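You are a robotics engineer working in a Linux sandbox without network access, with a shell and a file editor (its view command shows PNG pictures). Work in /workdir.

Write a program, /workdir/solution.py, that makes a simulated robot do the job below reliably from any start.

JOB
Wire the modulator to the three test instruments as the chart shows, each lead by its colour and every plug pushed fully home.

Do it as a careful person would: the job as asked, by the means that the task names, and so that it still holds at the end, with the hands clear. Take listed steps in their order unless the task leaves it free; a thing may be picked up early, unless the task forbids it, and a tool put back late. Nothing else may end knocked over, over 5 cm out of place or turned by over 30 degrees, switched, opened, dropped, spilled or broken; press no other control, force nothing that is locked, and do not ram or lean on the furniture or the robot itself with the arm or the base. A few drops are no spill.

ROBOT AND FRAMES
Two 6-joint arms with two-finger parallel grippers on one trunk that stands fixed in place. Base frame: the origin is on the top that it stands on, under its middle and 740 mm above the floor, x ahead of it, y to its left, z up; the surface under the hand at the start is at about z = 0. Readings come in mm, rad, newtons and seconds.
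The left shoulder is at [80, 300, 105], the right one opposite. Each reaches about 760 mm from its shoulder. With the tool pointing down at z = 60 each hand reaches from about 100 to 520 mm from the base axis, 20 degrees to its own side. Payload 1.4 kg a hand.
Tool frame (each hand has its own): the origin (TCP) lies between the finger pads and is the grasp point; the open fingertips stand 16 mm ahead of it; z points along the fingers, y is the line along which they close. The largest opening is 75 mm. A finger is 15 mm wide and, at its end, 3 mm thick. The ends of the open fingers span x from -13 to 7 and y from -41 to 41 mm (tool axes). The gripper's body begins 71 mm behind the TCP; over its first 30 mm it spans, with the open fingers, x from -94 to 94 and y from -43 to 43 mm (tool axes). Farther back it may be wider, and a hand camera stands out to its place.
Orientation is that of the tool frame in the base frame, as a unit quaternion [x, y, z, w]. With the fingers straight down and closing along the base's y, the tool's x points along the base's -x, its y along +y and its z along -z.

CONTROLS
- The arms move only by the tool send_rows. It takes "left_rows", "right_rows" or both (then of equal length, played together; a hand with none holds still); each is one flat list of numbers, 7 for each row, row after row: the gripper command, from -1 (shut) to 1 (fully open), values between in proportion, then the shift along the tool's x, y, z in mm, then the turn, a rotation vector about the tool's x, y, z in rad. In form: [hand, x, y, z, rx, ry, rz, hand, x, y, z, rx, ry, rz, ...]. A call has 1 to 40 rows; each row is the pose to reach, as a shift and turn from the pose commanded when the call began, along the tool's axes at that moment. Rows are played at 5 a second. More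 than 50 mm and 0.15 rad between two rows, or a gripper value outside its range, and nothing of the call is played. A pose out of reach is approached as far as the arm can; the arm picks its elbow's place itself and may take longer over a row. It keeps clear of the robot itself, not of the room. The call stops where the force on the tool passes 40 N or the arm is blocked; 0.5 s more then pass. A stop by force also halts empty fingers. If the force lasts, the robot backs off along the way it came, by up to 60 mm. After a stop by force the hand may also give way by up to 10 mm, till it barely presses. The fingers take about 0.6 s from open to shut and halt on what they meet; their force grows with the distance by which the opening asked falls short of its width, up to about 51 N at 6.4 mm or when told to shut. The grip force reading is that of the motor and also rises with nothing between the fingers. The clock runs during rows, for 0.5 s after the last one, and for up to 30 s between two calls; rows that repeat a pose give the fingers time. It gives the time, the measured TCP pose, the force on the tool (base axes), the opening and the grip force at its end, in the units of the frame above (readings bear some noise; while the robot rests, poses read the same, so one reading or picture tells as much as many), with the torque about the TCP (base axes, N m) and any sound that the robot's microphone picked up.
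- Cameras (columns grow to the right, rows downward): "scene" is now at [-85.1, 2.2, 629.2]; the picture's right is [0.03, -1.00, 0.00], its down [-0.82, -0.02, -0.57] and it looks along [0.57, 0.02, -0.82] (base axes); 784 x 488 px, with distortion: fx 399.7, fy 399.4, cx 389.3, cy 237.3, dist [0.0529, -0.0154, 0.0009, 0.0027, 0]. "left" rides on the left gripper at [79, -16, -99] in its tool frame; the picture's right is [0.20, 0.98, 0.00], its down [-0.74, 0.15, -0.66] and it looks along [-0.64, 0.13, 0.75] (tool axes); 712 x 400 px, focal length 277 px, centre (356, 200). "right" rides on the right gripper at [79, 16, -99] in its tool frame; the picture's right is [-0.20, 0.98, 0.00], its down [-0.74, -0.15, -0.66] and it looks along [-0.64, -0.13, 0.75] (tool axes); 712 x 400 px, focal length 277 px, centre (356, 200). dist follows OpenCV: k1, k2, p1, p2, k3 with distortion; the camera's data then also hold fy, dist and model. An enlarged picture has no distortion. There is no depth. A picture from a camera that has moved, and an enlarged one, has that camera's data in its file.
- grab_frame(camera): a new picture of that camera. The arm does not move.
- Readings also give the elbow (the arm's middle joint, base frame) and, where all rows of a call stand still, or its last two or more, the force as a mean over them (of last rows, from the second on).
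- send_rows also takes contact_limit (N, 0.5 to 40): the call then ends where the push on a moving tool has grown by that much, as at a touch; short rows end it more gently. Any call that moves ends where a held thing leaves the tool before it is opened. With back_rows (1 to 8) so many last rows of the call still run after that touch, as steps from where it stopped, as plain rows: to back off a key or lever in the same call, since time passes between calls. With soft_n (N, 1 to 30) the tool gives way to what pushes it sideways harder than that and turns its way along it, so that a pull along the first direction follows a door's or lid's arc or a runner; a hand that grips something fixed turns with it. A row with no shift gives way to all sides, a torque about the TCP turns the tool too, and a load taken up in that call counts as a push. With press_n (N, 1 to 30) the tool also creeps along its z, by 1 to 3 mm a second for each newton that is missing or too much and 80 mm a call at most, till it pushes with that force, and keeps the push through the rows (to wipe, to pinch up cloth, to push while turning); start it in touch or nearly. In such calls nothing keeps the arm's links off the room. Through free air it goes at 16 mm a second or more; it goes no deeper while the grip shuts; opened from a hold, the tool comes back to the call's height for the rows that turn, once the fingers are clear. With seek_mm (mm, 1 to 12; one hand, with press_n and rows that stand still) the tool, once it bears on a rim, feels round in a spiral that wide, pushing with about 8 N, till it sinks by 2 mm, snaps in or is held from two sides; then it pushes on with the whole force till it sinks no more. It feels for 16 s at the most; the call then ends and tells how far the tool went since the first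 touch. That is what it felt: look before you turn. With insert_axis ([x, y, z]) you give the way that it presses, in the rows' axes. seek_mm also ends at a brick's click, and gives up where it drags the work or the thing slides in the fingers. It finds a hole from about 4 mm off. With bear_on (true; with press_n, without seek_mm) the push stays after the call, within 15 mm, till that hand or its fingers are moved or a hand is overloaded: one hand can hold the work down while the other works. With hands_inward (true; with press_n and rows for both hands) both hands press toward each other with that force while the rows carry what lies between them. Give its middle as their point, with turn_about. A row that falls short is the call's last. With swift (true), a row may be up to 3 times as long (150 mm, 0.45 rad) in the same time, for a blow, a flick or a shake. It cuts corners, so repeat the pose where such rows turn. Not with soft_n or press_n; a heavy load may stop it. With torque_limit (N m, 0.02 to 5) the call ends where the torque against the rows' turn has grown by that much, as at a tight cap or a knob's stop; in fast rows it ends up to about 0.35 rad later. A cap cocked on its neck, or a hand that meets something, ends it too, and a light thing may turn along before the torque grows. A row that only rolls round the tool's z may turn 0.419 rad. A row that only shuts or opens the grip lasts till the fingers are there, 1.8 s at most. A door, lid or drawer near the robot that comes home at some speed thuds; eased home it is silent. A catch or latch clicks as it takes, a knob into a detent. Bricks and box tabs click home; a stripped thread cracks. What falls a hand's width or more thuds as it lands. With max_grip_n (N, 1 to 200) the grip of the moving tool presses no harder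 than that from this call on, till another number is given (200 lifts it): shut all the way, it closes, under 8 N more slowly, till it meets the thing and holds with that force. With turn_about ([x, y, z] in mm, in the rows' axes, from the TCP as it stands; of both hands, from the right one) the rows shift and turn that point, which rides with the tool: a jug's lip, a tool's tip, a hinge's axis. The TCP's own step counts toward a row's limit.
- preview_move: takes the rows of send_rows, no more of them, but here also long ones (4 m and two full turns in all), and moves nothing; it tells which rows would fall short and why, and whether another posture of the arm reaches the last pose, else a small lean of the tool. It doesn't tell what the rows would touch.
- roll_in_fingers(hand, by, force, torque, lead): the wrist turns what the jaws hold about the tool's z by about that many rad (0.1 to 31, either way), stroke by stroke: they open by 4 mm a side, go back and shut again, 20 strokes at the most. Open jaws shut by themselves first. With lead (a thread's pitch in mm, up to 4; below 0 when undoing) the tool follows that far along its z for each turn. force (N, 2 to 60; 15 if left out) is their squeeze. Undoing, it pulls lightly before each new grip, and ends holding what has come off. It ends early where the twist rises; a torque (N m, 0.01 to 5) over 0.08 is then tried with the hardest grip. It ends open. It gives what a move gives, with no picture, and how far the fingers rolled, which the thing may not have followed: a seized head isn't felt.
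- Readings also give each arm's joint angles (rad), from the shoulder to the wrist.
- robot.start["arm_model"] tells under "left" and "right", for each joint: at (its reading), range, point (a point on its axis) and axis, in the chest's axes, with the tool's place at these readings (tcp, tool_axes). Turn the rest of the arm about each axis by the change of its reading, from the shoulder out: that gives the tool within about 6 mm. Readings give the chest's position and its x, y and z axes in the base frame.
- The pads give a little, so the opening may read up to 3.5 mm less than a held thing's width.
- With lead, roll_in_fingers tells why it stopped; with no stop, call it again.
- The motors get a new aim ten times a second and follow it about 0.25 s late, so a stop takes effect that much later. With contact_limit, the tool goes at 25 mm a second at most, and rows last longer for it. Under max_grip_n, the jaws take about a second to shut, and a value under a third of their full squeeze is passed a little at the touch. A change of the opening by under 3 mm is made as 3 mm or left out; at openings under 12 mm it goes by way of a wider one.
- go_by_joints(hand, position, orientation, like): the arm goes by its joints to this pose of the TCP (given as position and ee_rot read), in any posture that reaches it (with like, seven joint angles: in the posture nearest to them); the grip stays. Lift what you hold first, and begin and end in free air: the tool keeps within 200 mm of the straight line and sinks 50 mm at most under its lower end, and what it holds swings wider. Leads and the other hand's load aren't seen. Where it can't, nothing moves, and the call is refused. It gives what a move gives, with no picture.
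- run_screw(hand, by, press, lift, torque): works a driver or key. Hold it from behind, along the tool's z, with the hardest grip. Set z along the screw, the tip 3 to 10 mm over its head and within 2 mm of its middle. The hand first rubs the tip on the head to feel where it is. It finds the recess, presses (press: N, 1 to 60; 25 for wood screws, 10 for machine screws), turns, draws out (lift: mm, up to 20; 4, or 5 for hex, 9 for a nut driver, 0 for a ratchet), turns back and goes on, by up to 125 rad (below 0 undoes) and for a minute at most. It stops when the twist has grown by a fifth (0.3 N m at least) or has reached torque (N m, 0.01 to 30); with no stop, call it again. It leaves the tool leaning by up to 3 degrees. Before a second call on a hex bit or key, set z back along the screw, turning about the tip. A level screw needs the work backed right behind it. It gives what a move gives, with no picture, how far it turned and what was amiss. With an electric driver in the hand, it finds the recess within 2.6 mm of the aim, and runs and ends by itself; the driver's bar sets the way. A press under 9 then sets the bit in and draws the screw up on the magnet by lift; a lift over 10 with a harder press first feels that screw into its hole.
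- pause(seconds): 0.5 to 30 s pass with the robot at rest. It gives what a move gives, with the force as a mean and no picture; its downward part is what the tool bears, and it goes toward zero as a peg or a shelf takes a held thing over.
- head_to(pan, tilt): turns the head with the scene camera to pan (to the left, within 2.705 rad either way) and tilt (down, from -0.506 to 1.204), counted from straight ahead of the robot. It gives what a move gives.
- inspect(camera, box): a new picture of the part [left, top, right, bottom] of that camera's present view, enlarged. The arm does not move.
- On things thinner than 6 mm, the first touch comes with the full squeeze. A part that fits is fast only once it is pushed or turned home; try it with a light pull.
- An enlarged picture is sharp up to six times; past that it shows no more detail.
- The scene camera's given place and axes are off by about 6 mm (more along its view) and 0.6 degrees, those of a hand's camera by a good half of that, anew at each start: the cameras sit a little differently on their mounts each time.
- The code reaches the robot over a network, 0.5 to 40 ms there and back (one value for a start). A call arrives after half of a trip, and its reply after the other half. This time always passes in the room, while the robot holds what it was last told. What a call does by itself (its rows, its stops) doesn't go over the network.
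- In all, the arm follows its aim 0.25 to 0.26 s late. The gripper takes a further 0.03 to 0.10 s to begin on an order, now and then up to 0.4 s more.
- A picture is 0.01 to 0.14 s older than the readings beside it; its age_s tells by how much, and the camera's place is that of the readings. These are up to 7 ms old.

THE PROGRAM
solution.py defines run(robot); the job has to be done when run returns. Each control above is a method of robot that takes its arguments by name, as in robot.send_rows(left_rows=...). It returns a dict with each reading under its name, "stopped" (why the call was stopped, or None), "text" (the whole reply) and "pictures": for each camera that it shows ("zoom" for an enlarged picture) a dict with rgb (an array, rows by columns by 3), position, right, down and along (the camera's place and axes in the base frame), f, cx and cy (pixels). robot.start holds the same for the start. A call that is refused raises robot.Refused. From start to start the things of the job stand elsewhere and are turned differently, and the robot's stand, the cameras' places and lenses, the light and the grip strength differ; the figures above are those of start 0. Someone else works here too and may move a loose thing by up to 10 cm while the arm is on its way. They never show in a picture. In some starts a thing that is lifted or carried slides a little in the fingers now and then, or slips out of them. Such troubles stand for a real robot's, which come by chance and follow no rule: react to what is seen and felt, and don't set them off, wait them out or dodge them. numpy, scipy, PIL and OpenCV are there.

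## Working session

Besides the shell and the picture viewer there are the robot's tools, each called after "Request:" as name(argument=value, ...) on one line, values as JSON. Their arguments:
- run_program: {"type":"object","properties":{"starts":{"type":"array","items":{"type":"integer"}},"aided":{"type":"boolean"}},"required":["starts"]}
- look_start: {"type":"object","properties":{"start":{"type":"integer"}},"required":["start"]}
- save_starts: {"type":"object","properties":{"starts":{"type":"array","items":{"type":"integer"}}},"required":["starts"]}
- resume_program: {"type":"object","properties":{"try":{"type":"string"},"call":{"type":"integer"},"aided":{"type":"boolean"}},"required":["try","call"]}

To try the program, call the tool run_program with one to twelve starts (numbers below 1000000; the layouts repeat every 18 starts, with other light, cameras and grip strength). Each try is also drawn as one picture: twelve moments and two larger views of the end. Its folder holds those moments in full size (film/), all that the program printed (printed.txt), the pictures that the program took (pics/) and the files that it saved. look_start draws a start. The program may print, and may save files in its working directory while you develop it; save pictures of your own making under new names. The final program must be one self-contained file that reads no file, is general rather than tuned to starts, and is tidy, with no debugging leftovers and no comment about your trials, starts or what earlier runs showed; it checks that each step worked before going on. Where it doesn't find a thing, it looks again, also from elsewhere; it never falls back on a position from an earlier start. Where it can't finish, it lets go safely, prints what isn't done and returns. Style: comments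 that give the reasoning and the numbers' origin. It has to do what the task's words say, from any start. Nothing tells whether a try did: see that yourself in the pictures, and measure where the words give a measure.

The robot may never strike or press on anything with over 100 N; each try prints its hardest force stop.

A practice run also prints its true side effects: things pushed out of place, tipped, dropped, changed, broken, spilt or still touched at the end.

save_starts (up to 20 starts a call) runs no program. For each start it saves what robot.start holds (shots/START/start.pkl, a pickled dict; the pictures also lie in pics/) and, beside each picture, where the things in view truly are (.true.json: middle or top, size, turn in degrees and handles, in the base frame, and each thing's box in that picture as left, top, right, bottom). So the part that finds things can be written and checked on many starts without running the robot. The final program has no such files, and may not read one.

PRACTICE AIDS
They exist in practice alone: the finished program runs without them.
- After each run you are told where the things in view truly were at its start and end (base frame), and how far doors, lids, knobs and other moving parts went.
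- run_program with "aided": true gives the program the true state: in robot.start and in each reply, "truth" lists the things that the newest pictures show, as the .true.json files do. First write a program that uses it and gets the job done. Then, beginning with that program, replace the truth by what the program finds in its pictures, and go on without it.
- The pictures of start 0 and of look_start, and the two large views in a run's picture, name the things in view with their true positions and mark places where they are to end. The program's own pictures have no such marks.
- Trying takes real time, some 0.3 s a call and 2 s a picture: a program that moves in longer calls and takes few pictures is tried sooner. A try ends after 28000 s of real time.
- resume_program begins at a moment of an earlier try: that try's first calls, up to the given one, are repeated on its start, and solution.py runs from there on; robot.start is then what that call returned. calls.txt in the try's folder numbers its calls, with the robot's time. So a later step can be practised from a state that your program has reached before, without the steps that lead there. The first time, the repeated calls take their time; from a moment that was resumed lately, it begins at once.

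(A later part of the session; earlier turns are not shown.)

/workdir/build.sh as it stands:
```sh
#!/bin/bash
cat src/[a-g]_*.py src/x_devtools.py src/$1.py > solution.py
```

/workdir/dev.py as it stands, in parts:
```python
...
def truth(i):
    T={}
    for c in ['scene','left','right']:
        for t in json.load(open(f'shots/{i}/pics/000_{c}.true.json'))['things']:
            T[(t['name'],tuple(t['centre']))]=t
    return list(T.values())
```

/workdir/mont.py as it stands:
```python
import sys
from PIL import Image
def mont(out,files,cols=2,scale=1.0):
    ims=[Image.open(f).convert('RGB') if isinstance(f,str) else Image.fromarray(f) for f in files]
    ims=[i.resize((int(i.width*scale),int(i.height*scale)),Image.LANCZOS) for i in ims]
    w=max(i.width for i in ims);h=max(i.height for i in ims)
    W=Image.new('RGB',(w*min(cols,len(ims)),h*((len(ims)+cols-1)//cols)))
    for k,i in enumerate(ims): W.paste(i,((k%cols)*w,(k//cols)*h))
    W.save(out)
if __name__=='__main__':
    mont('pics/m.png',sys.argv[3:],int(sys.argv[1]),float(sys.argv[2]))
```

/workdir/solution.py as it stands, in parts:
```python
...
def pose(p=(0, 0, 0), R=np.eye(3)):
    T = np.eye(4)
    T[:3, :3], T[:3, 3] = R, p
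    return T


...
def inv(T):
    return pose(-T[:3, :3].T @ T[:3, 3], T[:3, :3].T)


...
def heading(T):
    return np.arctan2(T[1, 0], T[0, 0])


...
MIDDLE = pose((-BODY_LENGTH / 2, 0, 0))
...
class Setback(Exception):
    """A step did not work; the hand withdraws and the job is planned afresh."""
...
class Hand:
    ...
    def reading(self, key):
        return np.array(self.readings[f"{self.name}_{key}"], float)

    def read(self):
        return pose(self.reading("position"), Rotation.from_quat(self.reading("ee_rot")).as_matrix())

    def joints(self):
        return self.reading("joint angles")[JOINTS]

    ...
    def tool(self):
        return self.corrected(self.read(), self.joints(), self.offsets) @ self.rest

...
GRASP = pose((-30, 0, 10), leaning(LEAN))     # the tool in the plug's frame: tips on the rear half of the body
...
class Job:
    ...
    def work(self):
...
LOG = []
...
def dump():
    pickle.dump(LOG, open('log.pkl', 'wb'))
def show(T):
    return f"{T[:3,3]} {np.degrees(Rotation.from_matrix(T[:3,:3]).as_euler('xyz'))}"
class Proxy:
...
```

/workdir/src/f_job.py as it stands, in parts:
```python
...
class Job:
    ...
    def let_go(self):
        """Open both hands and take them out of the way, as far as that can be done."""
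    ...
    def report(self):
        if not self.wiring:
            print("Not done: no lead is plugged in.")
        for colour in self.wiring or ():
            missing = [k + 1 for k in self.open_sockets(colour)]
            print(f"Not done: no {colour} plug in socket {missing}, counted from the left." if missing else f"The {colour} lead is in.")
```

```bash
cd /workdir; cat src/f_job.py src/z_run.py; cat t_lib.py see.py
```

```text
# ---------------------------------------------------------------- the job

def grasp_pose(lean, flip, x, z):
    """The tool in a plug's frame, with the fingertips' middle at x and their lowest corner at z."""
    return flat_pose(x, 0, z + FINGER_REAR * np.sin(lean), flip) @ pose(R=leaning(lean)) @ pose((0, 0, -FINGER_END))


# For plugging in. The fingers are broad plates: upright they would meet the cases' top edges before
# the plug is home, and leaning much more the hand's camera would meet the mat.
GRASP = grasp_pose(np.radians(40), 0, -19.7, -6.6)
# For laying a plug elsewhere. The tips stay 3 to 5 mm up, above most of a cord that lies beside it.
SHIFTING_GRASPS = [grasp_pose(lean, flip, x, z) for x, z in ((-14, -4), (-9, -2), (-19, -2))
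                   for lean in (0.25, 0, 0.6) for flip in (0, np.pi)]
HOVER = 55.0            # the highest place from which the hand's camera still sees the plug
# The held plug is measured here (socket frame): nose down, so that bare mat lies behind its outline.
CHECKPOINT = pose((-70, 0, -8), turn((0, 0.55, 0)))
RELEASE_OPENING = 26.0  # lets go of the 14 mm body and stays clear of the next plug, 42 mm away
MIN_SLACK = 0.1         # rad: covers the joints' zero errors and sag
CORD_REACH = 340.0      # from a socket to the lead's other plug: the cord's 420 mm less its bends
MAX_MOVES = 32

Plug = namedtuple("Plug", "colour pose clarity")
Move = namedtuple("Move", "plug hand grasp socket spot")    # to a socket, or else to a spot on the mat


class Job:
    def __init__(self, robot):
        self.robot, self.readings = robot, dict(robot.start)
        self.hands = left, right = [Hand(robot, name, self.readings) for name in ("left", "right")]
        left.other, right.other = right, left
        self.scene = None       # the scene camera's whole picture
        self.row = None
        self.wiring = None      # colour: its two sockets
        self.serves = {}        # socket: the hands that can push a plug into it
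        self.plugged = {}       # socket: colour
        self.failures = []      # the moves that came to nothing

    # ------------------------------------------------------------ getting one's bearings

    def socket(self, k):
        return self.row @ pose((0, SOCKET_Y[k], SOCKET_Z))

    def park(self, hand):
        """High and drawn back, where the arm hides least of the mat."""
        hand.travel(flat_pose(255, hand.side * 355, 250, hand.side * 0.27) @ pose(R=leaning(0.55)), step=45)

    def turn_head(self, pan, tilt):
        self.readings.update(self.robot.head_to(pan=pan, tilt=tilt))
        self.scene = View(self.robot.grab_frame(camera="scene")["pictures"]["scene"])

    def enlarge(self, points):
        """A scene picture of these points of the row frame."""
        box = self.scene.box_round(self.scene.project(apply(self.row, points)))
        return View(self.robot.inspect(camera="scene", box=box)["pictures"]["zoom"])

    def sight(self, hand):
        """Find the tool's true pose from the instruments' fronts in its camera."""
        view = hand.look()
        C = inv(view.T) @ self.row
        pivot = apply(inv(self.row), hand.tool()[:3, 3])
        # The wide search allows for the 6 degrees by which an arm may be off before it has been sighted.
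        wide = [pose((0, 0, dz), turn((0, 0, a))) @ C for a in np.radians(range(-6, 7, 2)) for dz in (-10, 0, 10)]
        for guesses, reach in [([C], 12), (wide, 40)][not hand.sightings:]:
            found, good = fit_row(view, guesses, C, (0.05,) * 3 + (10,) * 3, pivot, reach)
            if good.sum() > 90:
                hand.sighted(self.row @ inv(found) @ inv(hand.mount))
                return True
        return False

    def calibrate(self, hand):
        """The camera's place from the fingertips against the mat, then the joints' errors from the row."""
        for y in (190, 130, 70):
            hand.travel(flat_pose(min(self.row[0, 3] - 125, 300), hand.side * y, 130, -hand.side * 0.3) @ pose(R=leaning(0.1)))
            mount, share = fit_mount(hand.look(apply(hand.tool(), (5, 0, 8)), 32), hand.mount, FULL_OPENING)
            if share > 0.45:
                hand.mount = mount
                break
        for y, yaw in ((170, 0), (60, -0.3), (-40, 0.4), (120, 0.2), (0, 0)):
            T = self.row @ flat_pose(-100, hand.side * y, 80, hand.side * yaw) @ pose(R=leaning(0.6))
            if len(hand.sightings) < 3 and hand.reaches(T):
                hand.go(T)
                self.sight(hand)
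        if not hand.sightings:
            raise Setback(f"the {hand.name} camera does not find the instruments")

    def prepare(self):
        for hand in self.hands:
            self.park(hand)
        for pan, tilt in ((0, 0.95), (0.2, 0.85), (-0.2, 0.85), (0, 0.75)):
            self.turn_head(pan, tilt)
            self.row = locate_row(self.scene)
            if self.row is not None:
                self.wiring = read_chart(self.enlarge(chart_plane(*grid((-260, 260), (80, 240)).T)), self.row)
            if self.wiring:
                break
        else:
            raise Setback("the instruments and their chart are not to be seen")
        for hand in self.hands:
            self.calibrate(hand)
            self.park(hand)
        for k in sum(self.wiring.values(), ()):
            self.serves[k] = [hand for hand in self.hands if self.can_serve(hand, k)]

    def surveys(self):
        """Looks at the mat: from the head, then also at its edges, then with the hands round their own bases."""
        def survey(views):
            return Survey(self.row, views, sum((hand.spheres() for hand in self.hands), [(np.zeros(3), 65)]))

        (near, right), (far, left) = AREA
        base = -self.row[0, 3]
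        yield survey([self.enlarge(grid((base + 90, far), sides, (0,))) for sides in ((-400, 10), (-10, 390))])
        self.turn_head(0, 1.15)
        views = [self.enlarge(grid(ends, (y - 160, y + 160), (0,))) for ends in ((near, near / 2), (near / 2, far))
                 for y in (right + 150, 0, left - 150)]
        self.turn_head(0, 0.95)
        yield survey(views)
        for yaw, hand in product((0.2, -0.8, -1.6), self.hands):
            T = pose(hand.chain.points[0] * (1, 1, 0), turn((0, 0, hand.side * yaw))) @ pose((240, 0, 170), leaning(0.15))
            if hand.reaches(T):
                hand.travel(T)
                seen = survey([hand.look()])
                self.park(hand)
                yield seen

    # ------------------------------------------------------------ planning

    def clear(self, T, opening=30.0, load=np.zeros((0, 3))):
        """Whether the hand at T, and these points that it carries, keep off everything that stands on the bench."""
        boxes = [(0, CASE_DEPTH, right, left, top) for left, right, top in CASES] + BESIDE
        boxes += [(-45, 0, SOCKET_Y[k] - 8, SOCKET_Y[k] + 8, SOCKET_Z + 8) for k in self.plugged]
        x0, x1, y0, y1, top = (np.array(boxes) + 4 * np.array((-1, 1, -1, 1, 1))).T
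        x, y, z = apply(inv(self.row) @ T, np.r_[hand_points(opening), load]).T[..., None]
        return not ((x > x0) & (x < x1) & (y > y0) & (y < y1) & (z < top)).any()

    def ease(self, hand, G):
        """How well a hand can come down to a grasp G: the joints' slack, or -1."""
        q = hand.chain.solve(G) if self.clear(G) else None
        return -1.0 if q is None else min(hand.chain.slack(q), hand.chain.slack(hand.chain.solve(shifted(G, (0, 0, HOVER)), q)))

    def comes_down(self, hand, G):
        """Whether the robot's own body leaves room for a grasp that may turn out 8 mm from G."""
        return hand.reaches(shifted(G, (0, 0, HOVER)), G, *(shifted(G, d) for d in grid((-8, 8), (-8, 8), (0,))))

    def can_serve(self, hand, k):
        S, chain = self.socket(k), hand.chain
        poses = [S @ P @ GRASP for P in (CHECKPOINT, pose((-45, 0, 0)), np.eye(4))]
        postures = [chain.solve(T) for T in poses]
        if postures[-1] is not None:
            postures.append(chain.wound_up(postures[-1], MAX_PUSH * S[:3, 0], S[:3, 3]))
        return min(map(chain.slack, postures)) > MIN_SLACK and hand.reaches(*poses)

    def open_sockets(self, colour):
        return [k for k in self.wiring[colour] if k not in self.plugged]

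    def failed(self, plug):
        """The moves that came to nothing with this plug where it lies now."""
        return [move for move in self.failures
                if move.plug.colour == plug.colour and gap(move.plug.pose @ MIDDLE, plug.pose @ MIDDLE)[0] < 25]

    def loose_plugs(self, survey):
        plugs = []
        for colour in COLOURS:
            found = [Plug(colour, P, clarity) for clarity, P in survey.plugs(colour)]
            # More clear plugs on the mat than open sockets: one has come out again.
            taken = [(survey.cord_at(colour, k), k) for k in self.wiring[colour] if k in self.plugged]
            if sum(plug.clarity > 0.65 for plug in found) > 2 - len(taken) and taken and min(taken)[0] < 0.2:
                del self.plugged[min(taken)[1]]
            found.sort(key=lambda plug: 0.15 * len(self.failed(plug)) - plug.clarity)
            plugs += [plug for plug in found[:len(self.open_sockets(colour))] if len(self.failed(plug)) < 6]
        return plugs

    def direct_moves(self, plug, partner):
        """The ways to take a plug from where it lies to a socket, each with its merit."""
        sockets, failed = self.open_sockets(plug.colour), self.failed(plug)
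        if sum(move.socket is not None for move in failed) >= 2:
            return
        for hand in self.hands:
            ease = self.ease(hand, plug.pose @ GRASP)
            for k in sockets:
                if ease > MIN_SLACK and hand in self.serves[k]:
                    # The ends keep their sides, so that the lead is not twisted. The nearer hand is the more exact.
                    lies_left = plug.pose[1, 3] > partner.pose[1, 3] if partner else np.sin(heading(plug.pose)) > 0
                    twisted = len(sockets) == 2 and lies_left != (k == min(sockets))
                    reach = np.linalg.norm(plug.pose[:2, 3] - hand.chain.points[0, :2])
                    merit = min(ease, 0.4) - 0.9 * twisted - reach / 1500 - 0.5 * sum(move.hand is hand for move in failed)
                    yield merit, Move(plug, hand, GRASP, k, None)

    def spots(self, survey, plug):
        """Bare places from which the plug could go straight to a socket, those that ask least of the cord first."""
        sockets = self.open_sockets(plug.colour)
        anchors = [self.socket(k) for k in self.wiring[plug.colour] if k in self.plugged]
        options = []
        for x, y, yaw in grid(range(-230, -60, 20), range(-275, 276, 25), np.radians(range(-90, 91, 18))):
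            spot = self.row @ flat_pose(x, y, BODY_HALF, yaw) @ inv(MIDDLE)
            distance, angle = gap(spot, plug.pose)
            if distance > 35 and spot[0, 3] > 170 and all(gap(spot, S)[0] < CORD_REACH for S in anchors):
                room = survey.under(survey.room, spot, grid((-30, -14, 5), (0,), (0,))).min()
                options.append((distance / 130 + angle + max(0, 28 - room) / 5, spot))
        for _, spot in sorted(options, key=lambda option: option[0]):
            # The cord may turn the plug a little when it is let go.
            hands = [hand for hand in self.hands if any(hand in self.serves[k] for k in sockets) and all(
                self.ease(hand, about_middle(spot, angles=(0, 0, yaw)) @ GRASP) > 2 * MIN_SLACK for yaw in (0, -0.3, 0.3))]
            if any(self.comes_down(hand, spot @ GRASP) for hand in hands):
                yield spot

    def shifting_move(self, survey, plug):
        """A way to lay a plug where it can be taken for plugging in, or None."""
        def merit(hand, grasp):
            again = sum(move.hand is hand and np.allclose(move.grasp[:3, 3], grasp[:3, 3], atol=3) for move in self.failed(plug))
            x = apply(grasp, (0, 0, FINGER_END))[0]
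            return min(self.ease(hand, plug.pose @ grasp), 0.3) - 0.1 * again - survey.crowding(plug.colour, plug.pose, x)

        ways = [(hand, grasp) for grasp in SHIFTING_GRASPS for hand in self.hands if self.ease(hand, plug.pose @ grasp) > MIN_SLACK / 2]
        ways = [way for way in sorted(ways, key=lambda way: -round(merit(*way), 1)) if self.comes_down(way[0], plug.pose @ way[1])]
        for spot in islice(self.spots(survey, plug), 25 if ways else 0):
            for hand, grasp in ways:
                if self.ease(hand, spot @ grasp) > MIN_SLACK:
                    # The wrist must not take the long way round, which would wind the cord on the fingers.
                    route = hand.route(plug.pose @ grasp, spot @ grasp, 0)
                    swing = np.ptp(np.unwrap([heading(T @ inv(grasp)) for T in route]))
                    if swing < 3.3 and self.comes_down(hand, spot @ grasp):
                        return Move(plug, hand, grasp, None, spot)
        return None

    def best_move(self, survey):
        plugs, options = self.loose_plugs(survey), []
        for plug in plugs:
            partner = next((other for other in plugs if other.colour == plug.colour and other is not plug), None)
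            # A lead is finished before the next is begun. One that lies on top goes first, or it would be hooked,
            # and so do plugs near the fronts, before loops of cord come to lie on them.
            merit = 2.0 * (len(self.open_sockets(plug.colour)) == 1) + apply(inv(self.row), plug.pose[:3, 3])[0] / 400
            merit += 0.8 * bool(partner and survey.on_top(plug.colour, plug.pose, partner.pose))
            merit -= 3 * max(0, 0.7 - plug.clarity) + 0.7 * len(self.failed(plug))
            crowding = survey.crowding(plug.colour, plug.pose, apply(GRASP, (0, 0, FINGER_END))[0])
            options += [(merit + more - 10 * max(0, crowding - 0.06), plug, move) for more, move in self.direct_moves(plug, partner)]
            options.append((merit - 1.4, plug, None))
        for _, plug, move in sorted(options, key=lambda option: -option[0]):
            if move is None:
                move = self.shifting_move(survey, plug)
            elif not self.comes_down(move.hand, plug.pose @ GRASP):
                continue
            if move:
                return move
        return None

    # ------------------------------------------------------------ picking up and putting down

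    def find_plug(self, hand, colour, P, near):
        """The plug's pose from the hand's camera, looked for round P, and more widely if it is not there."""
        for radius, reach, span in ((22, 70, 0.05), (30, 90, 0.3)) if near else ((34, 80, 0.3), (55, 140, 0.7)):
            view = hand.look((P @ MIDDLE)[:3, 3], radius)
            C = inv(view.T) @ P
            if span < 0.1:
                guesses = [about_middle(C, (x, 0, 0), (0, pitch, yaw)) for x, pitch, yaw in grid((-5, 0, 5), *[(-span, 0, span)] * 2)]
            else:
                guesses = [about_middle(C, angles=(roll, pitch, yaw)) for yaw in np.linspace(-span, span, 9 if span < 0.5 else 15)
                           for roll, pitch in ((0, -0.15), (0, 0), (0, 0.15), (-0.5, 0), (0.5, 0))]
            image = against_mat(view)
            for found, share in fit_plug(view, guesses, C, (0.1, 0.1, 0.3, 10, 10, 4), reach):
                inside = pixels_at(image, view.pixels(apply(found, grid(range(-26, -1, 4), (-4, 0, 4), (-4, 0, 4)))))
                shares = {name: part.mean() for name, part in colour_shares(inside).items()}
                if share > 0.38 and shares[colour] > 0.3 and max(shares, key=shares.get) == colour:
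                    return view.T @ found
        raise Setback("the plug is not where it was seen")

    def holds_plug(self, hand):
        """The pads give, so the 14 mm body reads about 12.8; with a cord caught beside it, more."""
        return not hand.opening and 11.5 < hand.reading("grip_width") < 14.5

    def pick(self, move):
        """Take the plug up; returns where it lay."""
        (colour, P, _), hand, grasp = move[:3]
        hand.opening = 30.0
        hand.travel(shifted(P @ grasp, (0, 0, HOVER)))
        P = self.find_plug(hand, colour, P, near=False)
        if not self.clear(laid_flat(P) @ grasp, 22):
            raise Setback("there is no room for the fingers")
        hand.nudge(shifted(laid_flat(P) @ grasp, (0, 0, 15)))
        P = laid_flat(self.find_plug(hand, colour, P, near=True))
        # A narrow opening, so that a cord beside the plug stays outside the fingers.
        hand.opening = 23.0
        hand.nudge(shifted(P @ grasp, (0, 0, 5)))
        hand.nudge(P @ grasp)
        hand.grip(0.0)
        if not self.holds_plug(hand):
            hand.grip(RELEASE_OPENING)
            raise Setback("the fingers did not close on the plug alone")
        return P

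    def carry(self, move, goal):
        """As low as the way allows, so as not to strain the cord."""
        hand, load = move.hand, apply(inv(move.grasp), grid((-40, 0, PIN_LENGTH[move.plug.colour]), (0,), (-9, 7)))
        for height in (70, 100, TRAVEL_HEIGHT + 10):
            if all(self.clear(T, 14, load) for T in hand.route(hand.tool(), goal, height)):
                break
        hand.travel(goal, height, step=22)
        if not self.holds_plug(hand):
            raise Setback("the plug has slipped")

    def put_down(self, move, P):
        self.carry(move, shifted(P @ move.grasp, (0, 0, 12)))
        move.hand.nudge(shifted(P @ move.grasp, (0, 0, 1)))
        move.hand.grip(RELEASE_OPENING)

    # ------------------------------------------------------------ plugging in

    def measure_held(self, hand, held):
        """The plug's pose in the tool frame and whether that is sure. The fingers fix its y, its roll and its yaw."""
        view = hand.look(apply(hand.tool() @ held, MIDDLE[:3, 3]), 18)
        C, image = inv(hand.mount) @ held, against_mat(view)
        guesses = [about_middle(C, (x, 0, 0), (0, pitch, 0)) for x in range(-8, 9, 4) for pitch in np.arange(-0.3, 0.31, 0.05)]
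        fits = fit_plug(view, guesses, C, (0.01, 0.1, 0.005, 3, 0.1, 3), 70, lambda C: held_outline(C, hand.mount))
        for found, share in fits:
            # The crease between its top and its back can pass for the outline, but has no mat above it.
            outline = held_outline(found, hand.mount)
            uv, inward = edge_frame(view, found, outline)
            above = pixels_at(image, (uv - 8 * inward)[(outline[0][:, 2] > 5) & (np.abs(outline[0][:, 1]) < 5)])
            if share > max(0.38, fits[0][1] - 0.15) and np.sum(np.ptp(above, axis=1) < 0.13) > len(above) / 2:
                return hand.mount @ found, True
        return hand.mount @ fits[0][0] if fits[0][1] > 0.45 else held, False

    def plug_in(self, move):
        hand, S = move.hand, self.socket(move.socket)
        held = inv(GRASP)
        self.carry(move, S @ CHECKPOINT @ GRASP)
        # A second and a third try aim a little off, in case the pin is not quite where it is measured.
        for attempt, aside in enumerate((0, 1.3, -1.3)):
            for step, (x, y) in enumerate(((0, 0), (-12, 12), (-12, -12))):
                if attempt or step:
                    hand.go(S @ pose((x, y, 0)) @ CHECKPOINT @ GRASP, step=20)
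                measured, sure = self.measure_held(hand, held)
                if sure:
                    break
            held = measured
            if not self.holds_plug(hand) or not self.clear(S @ inv(held), 14) or gap(GRASP @ held, np.eye(4))[1] > 0.33:
                raise Setback("the plug sits badly in the fingers")
            if Insertion(hand, S @ pose((0, 0, aside)), held, PIN_LENGTH[move.plug.colour], self.sight).run():
                self.plugged[move.socket] = move.plug.colour
                hand.grip(RELEASE_OPENING)
                hand.follow([hand.command @ pose((0, 0, -45))], step=15)
                return
        raise Setback("the plug does not go in")

    # ------------------------------------------------------------ the whole

    def withdraw(self, move, lay):
        """After a setback: back away from the fronts, and lay a held plug down where it was taken."""
        hand = move.hand
        try:
            ahead = apply(inv(self.row), hand.tool()[:3, 3])[0] + 75
            if lay is not None and ahead > 0:
                hand.follow([shifted(hand.command, -ahead * self.row[:3, 0])], step=10)
            if self.holds_plug(hand):
                self.put_down(move, lay)
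        except Setback as setback:
            print(f"While withdrawing: {setback}")
        if not hand.opening:
            hand.grip(RELEASE_OPENING)

    def make(self, move):
        lay = None
        try:
            lay = self.pick(move)
            if move.socket is None:
                self.put_down(move, move.spot)
            else:
                self.plug_in(move)
        except Setback as setback:
            print(f"The {move.plug.colour} plug: {setback}")
            self.failures.append(move)
            self.withdraw(move, lay)
        self.park(move.hand)

    def work(self):
        self.prepare()
        for _ in range(MAX_MOVES):
            move = None
            for survey in self.surveys():
                move = self.best_move(survey)
                if move or len(self.plugged) == len(self.serves):
                    break
            if not move:
                return
            self.make(move)

    def let_go(self):
        """Open both hands and take them out of the way, as far as that can be done."""
        for hand in self.hands:
            try:
                hand.grip(max(hand.opening, RELEASE_OPENING))
                self.park(hand)
            except Setback as setback:
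                print(f"The {hand.name} hand stays where it is: {setback}")

    def report(self):
        if not self.wiring:
            print("Not done: no lead is plugged in.")
        for colour in self.wiring or ():
            missing = [k + 1 for k in self.open_sockets(colour)]
            print(f"Not done: no {colour} plug in socket {missing}, counted from the left." if missing else f"The {colour} lead is in.")


def run(robot):
    job = Job(robot)
    try:
        job.work()
    except (Setback, robot.Refused) as trouble:
        print(f"Stopping: {trouble}")
        job.let_go()
    job.report()
exec(''.join(open(f).read() for f in sorted(__import__('glob').glob('src/[a-g]_*.py')))+open('src/x_devtools.py').read())
from mont import mont
def V(l):
    rgb=cv2.imdecode(l['png'],1) if 'png' in l else l['rgb']
    return View(dict(rgb=rgb,f=l['f'][0],fy=l['f'][1],cx=l['centre'][0],cy=l['centre'][1],position=l['T'][:3,3],right=l['T'][:3,0],down=l['T'][:3,1],along=l['T'][:3,2],dist=l['dist']))
def log(run): return pickle.load(open(f'runs/{run}/log.pkl','rb'))
def draw(v,C,outline=None,gamma=.75):
    im=(255*(v.rgb/255)**gamma).astype(np.uint8);P=(outline or plug_outline(C))[0]
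    for u in v.pixels(apply(C,P))-.5: cv2.circle(im,tuple((u.clip(-999,2000)*16).astype(int)),12,(0,255,255),-1,cv2.LINE_AA,4)
    return im
def pic(l):
    v=V(l)
    if l['tag']=='find': return draw(v,l['C'])[::-1,::-1]
    if l['tag']=='held': return draw(v,l['C'],held_outline(l['C'],l['mount']))[::-1,::-1]
    return v.rgb.astype(np.uint8)
import sys
exec(open('t_lib.py').read())
ims=[]
for a in sys.argv[3:]:
    run,ns=a.split(':');L=log(run)
    for n in ns.split(','):
        ims.append(pic(min([l for l in L if l['tag']=='scene'] if n[0]=='s' else L,key=lambda l:abs(l['n']-int(n.lstrip('s'))))))
mont('pics/m.png',ims,int(sys.argv[1]),float(sys.argv[2]))
```

```bash
cd /workdir; cat > src/x_dev.py <<'EOF'

def wrap(owner,name,after=None,before=None):
    get=(lambda:owner[name]) if isinstance(owner,dict) else (lambda:getattr(owner,name))
    f=get()
    def g(*a,**k):
        if before: before(*a,**k)
        r=f(*a,**k)
        if after: after(r,*a,**k)
        return r
    if isinstance(owner,dict): owner[name]=g
    else: setattr(owner,name,g)
import time
D={}
def keep(tag,view,**kw):
    LOG.append(dict(tag=tag,png=cv2.imencode('.png',view.rgb.astype(np.uint8))[1],f=view.f,centre=view.centre,T=view.T,dist=view.dist,n=D['robot'].n,**kw))
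def tell(h,tag=''):
    extra=[l[:90] for l in h.readings['text'].split('\n') if not l.startswith(('left_','right_','chest','head','t:','left joints','right joints','stops so'))]
    I=D.get('ins')
    print('    ',tag,show(inv(I.S)@h.tool()@I.tip) if I else show(h.tool()),'F',h.reading('contact_force'),'#',D['robot'].n,*extra)
def a_fit(r,view,guesses,prior,sigma,reach,outline_at=None):
    keep('held' if outline_at else 'find',view,C=r[0][0],fits=r,prior=prior,share=r[0][1],name=D.get('colour'),mount=D['hand'].mount)
    print('  ','held' if outline_at else 'find',show(inv(prior)@r[0][0]),round(r[0][1],2),'#',D['robot'].n)
wrap(globals(),'fit_plug',a_fit)
wrap(globals(),'fit_mount',lambda r,v,m,w:(print('mount',r[0][:3,3],round(r[1],2)),keep('mount',v,mount=m)))
wrap(globals(),'read_chart',lambda r,v,row:(print('chart',r,show(row)),keep('chart',v,row=row)))
def b_make(s,move):
    D.update(hand=move.hand,colour=move.plug.colour,ins=None)
    print('== move',move.plug.colour,round(move.plug.clarity,2),move.hand.name,show(move.plug.pose@MIDDLE),'->',move.socket if move.spot is None else show(move.spot@MIDDLE)+' grasp '+show(move.grasp),'#',D['robot'].n,'t',s.readings['t'])
    if len(s.failures)>=D['cap']: raise Setback('dev cap')
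wrap(Job,'make',before=b_make)
wrap(Job,'pick',lambda r,s,move:print('   picked',show(inv(move.plug.pose@MIDDLE)@r@MIDDLE),move.hand.reading('grip_width'),move.hand.reading('contact_force')))
wrap(Job,'measure_held',lambda r,s,hand,held:print('   measured',show(GRASP@r[0]),r[1]))
wrap(Insertion,'run',lambda r,s:(tell(s.hand,f'INSERTED {r}'),D.update(ins=None)),lambda s:D.update(ins=s))
wrap(Job,'sight',lambda r,s,hand:tell(hand,'sight' if r else 'SIGHT FAILED'))
wrap(Job,'prepare',lambda r,s:print('serves',{k:''.join(h.name[0] for h in v) for k,v in s.serves.items()},[np.r_[np.degrees(h.offsets[:6]),h.offsets[6:]] for h in s.hands],'t',s.readings['t']))
wrap(Insertion,'push',lambda r,s:tell(s.hand,f'pushed {r}'))
wrap(Insertion,'comes_away',lambda r,s:tell(s.hand,f'comes away {r}'))
wrap(Hand,'wind_up',before=lambda h,*a:tell(h,'push') if D.get('ins') else None)
wrap(Hand,'grip',before=lambda h,o,*a:tell(h,'open') if o>0 else None)
def a_survey(r,s,row,views,spheres):
    for v in views: keep('tile',v,row=row,spheres=spheres,group=D['robot'].n,plugged=dict(D['job'].plugged),q=[h.joints() for h in D['job'].hands])
wrap(Survey,'__init__',a_survey)
wrap(Job,'loose_plugs',lambda r,s,sv:print('loose',*[f"{p.colour[0]}{(p.pose@MIDDLE)[:2,3].round()}/{np.degrees(heading(p.pose)):.0f}/{p.clarity:.2f}" for p in r],'#',D['robot'].n))
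wrap(Job,'best_move',lambda r,s,sv:print('  cpu',round(time.process_time()-D['t0'],1),'#',D['robot'].n),lambda s,sv:D.update(t0=time.process_time()))
def run(robot):
    import sys;out=sys.stdout;sys.stdout=open('out.txt','w',1)
    robot=D['robot']=Proxy(robot);job=D['job']=Job(robot);D['cap']=5
    try:
        try: job.work()
        except (Setback,robot.Refused) as e: print('Stopping',e);job.let_go()
        job.report()
    except Exception:
        import traceback;open('crash.txt','w').write(traceback.format_exc());print('CRASH')
    finally: print('END plugged',job.plugged,'t',job.readings['t']);dump();sys.stdout=out;print(len(job.plugged),len(job.failures))
EOF
./build.sh x_dev; python -c "exec(open('solution.py').read())"; cat > t_rows.py <<'EOF'
from dev import *
for i in range(18):
    t=truth(i)
    t=t if isinstance(t,list) else t['things']
    print(i,[ (x['name'][0],[round(v) for v in x['centre'][:2]],round(x['yaw'])) for x in t if x['name'].endswith('plug')], [ [round(x['centre'][0]+55),round(x['centre'][1]-444)] for x in t if 'tray' in x['name']][:1])
EOF
cat dev.py; python t_rows.py
```

```text
import numpy as np, cv2, json, pickle, glob
from PIL import Image
from mont import mont
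def load(png):
    c=json.load(open(png[:-4]+'.json'))
    for k in ('position','right','down','along'): c[k]=np.array(c[k],float)
    c['rgb']=np.array(Image.open(png).convert('RGB'))
    return c
def proj(c,P):
    d=np.asarray(P,float)-c['position']
    z=d@c['along'];x=d@c['right']/z;y=d@c['down']/z
    if 'dist' in c and c['dist'] is not None:
        k1,k2,p1,p2,k3=c['dist'];r=x*x+y*y;s=1+k1*r+k2*r*r+k3*r**3
        x,y=x*s+2*p1*x*y+p2*(r+2*x*x),y*s+p1*(r+2*y*y)+2*p2*x*y
    return np.stack([x*c['f']+c['cx'],y*c.get('fy',c['f'])+c['cy']],-1)
def front(c,X,y0,y1,z0=-10,z1=100,s=3,off=.5):
    y,z=np.meshgrid(np.arange(y0,y1,-1/s),np.arange(z1,z0,-1/s))
    uv=(proj(c,np.stack([0*y+X,y,z],-1))-off).astype(np.float32)
    return cv2.remap(c['rgb'],uv[...,0],uv[...,1],cv2.INTER_CUBIC)
def truth(i):
    T={}
    for c in ['scene','left','right']:
        for t in json.load(open(f'shots/{i}/pics/000_{c}.true.json'))['things']:
            T[(t['name'],tuple(t['centre']))]=t
    return list(T.values())
0 [('y', [400, 158], -34), ('y', [280, -293], -172), ('w', [249, 317], -33), ('w', [145, -140], -173), ('r', [360, 318], -22), ('r', [361, -131], -143), ('b', [280, 208], -14), ('b', [332, -255], -159)] [[450, 21]]
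1 [('y', [332, 337], -22), ('y', [317, -131], -162), ('w', [197, 354], -21), ('w', [191, -114], -161), ('r', [361, 243], -19), ('r', [366, -221], -159), ('b', [232, 273], -16), ('b', [265, -189], -156)] [[450, 21]]
2 [('y', [275, 216], -17), ('y', [276, -251], -160), ('w', [173, 200], -23), ('w', [148, -268], -163), ('r', [305, 137], -14), ('r', [350, -325], -155), ('b', [220, 239], -15), ('b', [334, -206], -148)] [[400, -29]]
3 [('y', [406, 106], -20), ('y', [404, -363], -160), ('w', [325, 244], -6), ('w', [405, -219], -152), ('r', [372, 178], -11), ('r', [394, -271], -138), ('b', [244, 169], -18), ('b', [261, -294], -158)] [[450, -79]]
4 [('y', [362, 251], -21), ('y', [355, -217], -161), ('w', [182, 303], -28), ('w', [118, -161], -168), ('r', [383, 109], -107), ('r', [346, -351], -127), ('b', [286, 238], -27), ('b', [225, -222], -168)] [[400, -29]]
5 [('y', [258, 319], -2), ('y', [368, -131], -139), ('w', [190, 248], -23), ('w', [167, -220], -163), ('r', [298, 232], -10), ('r', [357, -224], -147), ('b', [238, 215], -20), ('b', [238, -248], -160)] [[400, -29]]
6 [('y', [316, 334], -19), ('y', [336, -135], -164), ('w', [213, 333], -31), ('w', [119, -126], -172), ('r', [281, 225], -26), ('r', [356, -225], -152), ('b', [207, 182], -11), ('b', [279, -276], -151)] [[400, 21]]
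7 [('y', [343, 128], -25), ('y', [301, -339], -165), ('w', [160, 143], -18), ('w', [195, -322], -154), ('r', [360, 302], -26), ('r', [307, -159], -166), ('b', [231, 280], -29), ('b', [136, -161], -158)] [[400, -29]]
8 [('y', [271, 210], -37), ('y', [272, -248], -170), ('w', [182, 225], -22), ('w', [162, -243], -163), ('r', [253, 280], -12), ('r', [344, -173], -150), ('b', [324, 207], -31), ('b', [222, -246], -173)] [[400, -29]]
9 [('y', [304, 167], -32), ('y', [281, -295], -160), ('w', [154, 313], -26), ('w', [95, -146], -158), ('r', [294, 293], -22), ('r', [242, -162], -159), ('b', [-19, 138], -77), ('b', [174, -225], -72)] [[350, 21]]
10 [('y', [269, 322], -29), ('y', [194, -140], -169), ('w', [132, 249], -19), ('w', [142, -219], -159), ('r', [257, 186], -22), ('r', [239, -278], -162), ('b', [176, 241], -18), ('b', [193, -222], -158)] [[350, 21]]
11 [('y', [346, 311], -33), ('y', [241, -146], -173), ('w', [137, 265], -15), ('w', [174, -202], -156), ('r', [366, 153], -20), ('r', [364, -311], -160), ('b', [225, 250], -20), ('b', [222, -214], -161)] [[400, -29]]
12 [('y', [301, 67], -25), ('y', [262, -400], -165), ('w', [112, 44], -8), ('r', [178, 229], -7), ('r', [285, -221], -142), ('b', [126, 196], -14), ('b', [177, -264], -154)] [[350, -79]]
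13 [('y', [363, 331], -15), ('y', [403, -136], -155), ('w', [223, 262], -21), ('w', [211, -207], -162), ('r', [362, 252], -22), ('r', [351, -212], -162), ('b', [278, 355], -23), ('b', [252, -108], -163)] [[450, 21]]
14 [('y', [432, 125], -28), ('y', [382, -337], -164), ('w', [353, 264], -17), ('w', [376, -204], -157), ('r', [407, 191], -20), ('r', [417, -273], -159), ('b', [211, 300], -14), ('b', [257, -161], -155)] [[450, -29]]
15 [('y', [218, 87], -20), ('y', [362, -349], -144), ('w', [182, 165], -23), ('w', [159, -303], -163), ('r', [318, 203], -24), ('r', [290, -252], -155), ('b', [271, 247], -11), ('b', [236, -206], -157)] [[400, -29]]
16 [('y', [238, 236], -100), ('y', [265, -220], -111), ('w', [310, 223], -32), ('w', [189, -229], -176), ('r', [388, 87], -30), ('r', [308, -370], -171), ('b', [249, 145], -35), ('b', [261, -306], -159)] [[450, -79]]
17 [('y', [247, 276], -13), ('y', [301, -190], -157), ('w', [333, 252], -25), ('w', [224, -191], -159), ('r', [387, 177], -19), ('r', [393, -287], -159), ('b', [216, 196], -14), ('b', [280, -264], -157)] [[450, -29]]
```

Request:
run_program(starts=[0,3])

```text
start 0: the program ran to its end; ended at 456 s after 461 calls; force stops 0; side effects: none; picture: runs/020_start0/film.png
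truly, at the start (base frame, mm): yellow lead middle [322.0, -64.0, 3.0]; yellow plug middle [400.0, 158.0, 7.0], turned -34.0 degrees; yellow plug middle [280.0, -293.0, 7.0], turned -172.0 degrees; white lead middle [178.0, 93.0, 3.0]; white plug middle [249.0, 317.0, 7.0], turned -33.0 degrees; white plug middle [145.0, -140.0, 7.0], turned -173.0 degrees; red lead middle [326.0, 89.0, 3.0]; red plug middle [360.0, 318.0, 7.0], turned -22.0 degrees; red plug middle [361.0, -131.0, 7.0], turned -143.0 degrees; black lead middle [290.0, -24.0, 4.0]; black plug middle [280.0, 208.0, 7.0], turned -14.0 degrees; black plug middle [332.0, -255.0, 7.0], turned -159.0 degrees; reject tray middle [395.0, 465.0, 14.0], turned -90.0 degrees; capacitor holder middle [280.0, 500.0, 6.0], turned -90.0 degrees; red thumb nut middle [328.0, 592.0, 110.0], turned -90.0 degrees; spacer sleeve middle [328.0, 592.0, 85.0], turned -90.0 degrees
truly, at the end (base frame, mm): yellow lead middle [348.0, 144.0, 23.0]; yellow plug middle [438.0, 282.0, 40.0], turned -90.0 degrees; yellow plug middle [438.0, 103.0, 40.0], turned -90.0 degrees; white lead middle [307.0, 109.0, 16.0]; white plug middle [438.0, 226.0, 40.0], turned -90.0 degrees; white plug middle [149.0, 45.0, 8.0], turned 117.0 degrees; red lead middle [343.0, 32.0, 16.0]; red plug middle [436.0, 61.0, 40.0], turned -90.0 degrees; red plug middle [436.0, -102.0, 40.0], turned -93.0 degrees; black lead middle [337.0, -52.0, 18.0]; black plug middle [436.0, 19.0, 40.0], turned -90.0 degrees; black plug middle [436.0, -184.0, 40.0], turned -90.0 degrees; new capacitor middle [280.0, 500.0, 29.0], turned -90.0 degrees; capacitor holder middle [280.0, 500.0, 6.0], turned -90.0 degrees; red thumb nut middle [328.0, 592.0, 110.0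], turned -90.0 degrees; spacer sleeve middle [328.0, 592.0, 85.0], turned -90.0 degrees
7 5

start 3: the program ran to its end; ended at 326 s after 279 calls; force stops 0; side effects: none; picture: runs/020_start3/film.png
truly, at the start (base frame, mm): yellow lead middle [386.0, -128.0, 3.0]; yellow plug middle [406.0, 106.0, 7.0], turned -20.0 degrees; yellow plug middle [404.0, -363.0, 7.0], turned -160.0 degrees; white lead middle [348.0, 10.0, 4.0]; white plug middle [325.0, 244.0, 7.0], turned -6.0 degrees; white plug middle [405.0, -219.0, 7.0], turned -152.0 degrees; red lead middle [364.0, -53.0, 4.0]; red plug middle [372.0, 178.0, 7.0], turned -11.0 degrees; red plug middle [394.0, -271.0, 9.0], turned -138.0 degrees; black lead middle [234.0, -63.0, 3.0]; black plug middle [244.0, 169.0, 7.0], turned -18.0 degrees; black plug middle [261.0, -294.0, 7.0], turned -158.0 degrees; reject tray middle [395.0, 365.0, 14.0], turned -90.0 degrees; new capacitor middle [280.0, 400.0, 29.0], turned -90.0 degrees; capacitor holder middle [280.0, 400.0, 6.0], turned -90.0 degrees; slotted guard middle [328.0, 550.0, 95.0], turned -90.0 degrees
truly, at the end (base frame, mm): yellow lead middle [386.0, -128.0, 3.0]; yellow plug middle [406.0, 106.0, 7.0], turned -20.0 degrees; yellow plug middle [404.0, -363.0, 7.0], turned -160.0 degrees; white lead middle [318.0, 58.0, 21.0]; white plug middle [438.0, 126.0, 40.0], turned -89.0 degrees; white plug middle [438.0, 45.0, 40.0], turned -90.0 degrees; red lead middle [316.0, -150.0, 10.0]; red plug middle [436.0, -39.0, 40.0], turned -90.0 degrees; red plug middle [409.0, -307.0, 7.0], turned -115.0 degrees; black lead middle [321.0, -188.0, 19.0]; black plug middle [436.0, -81.0, 40.0], turned -90.0 degrees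; black plug middle [436.0, -284.0, 40.0], turned -90.0 degrees; red thumb nut middle [328.0, 492.0, 110.0], turned -90.0 degrees; new capacitor middle [280.0, 400.0, 29.0], turned -90.0 degrees; spacer sleeve middle [328.0, 492.0, 85.0], turned -90.0 degrees; capacitor holder middle [280.0, 400.0, 6.0], turned -90.0 degrees
5 5
```

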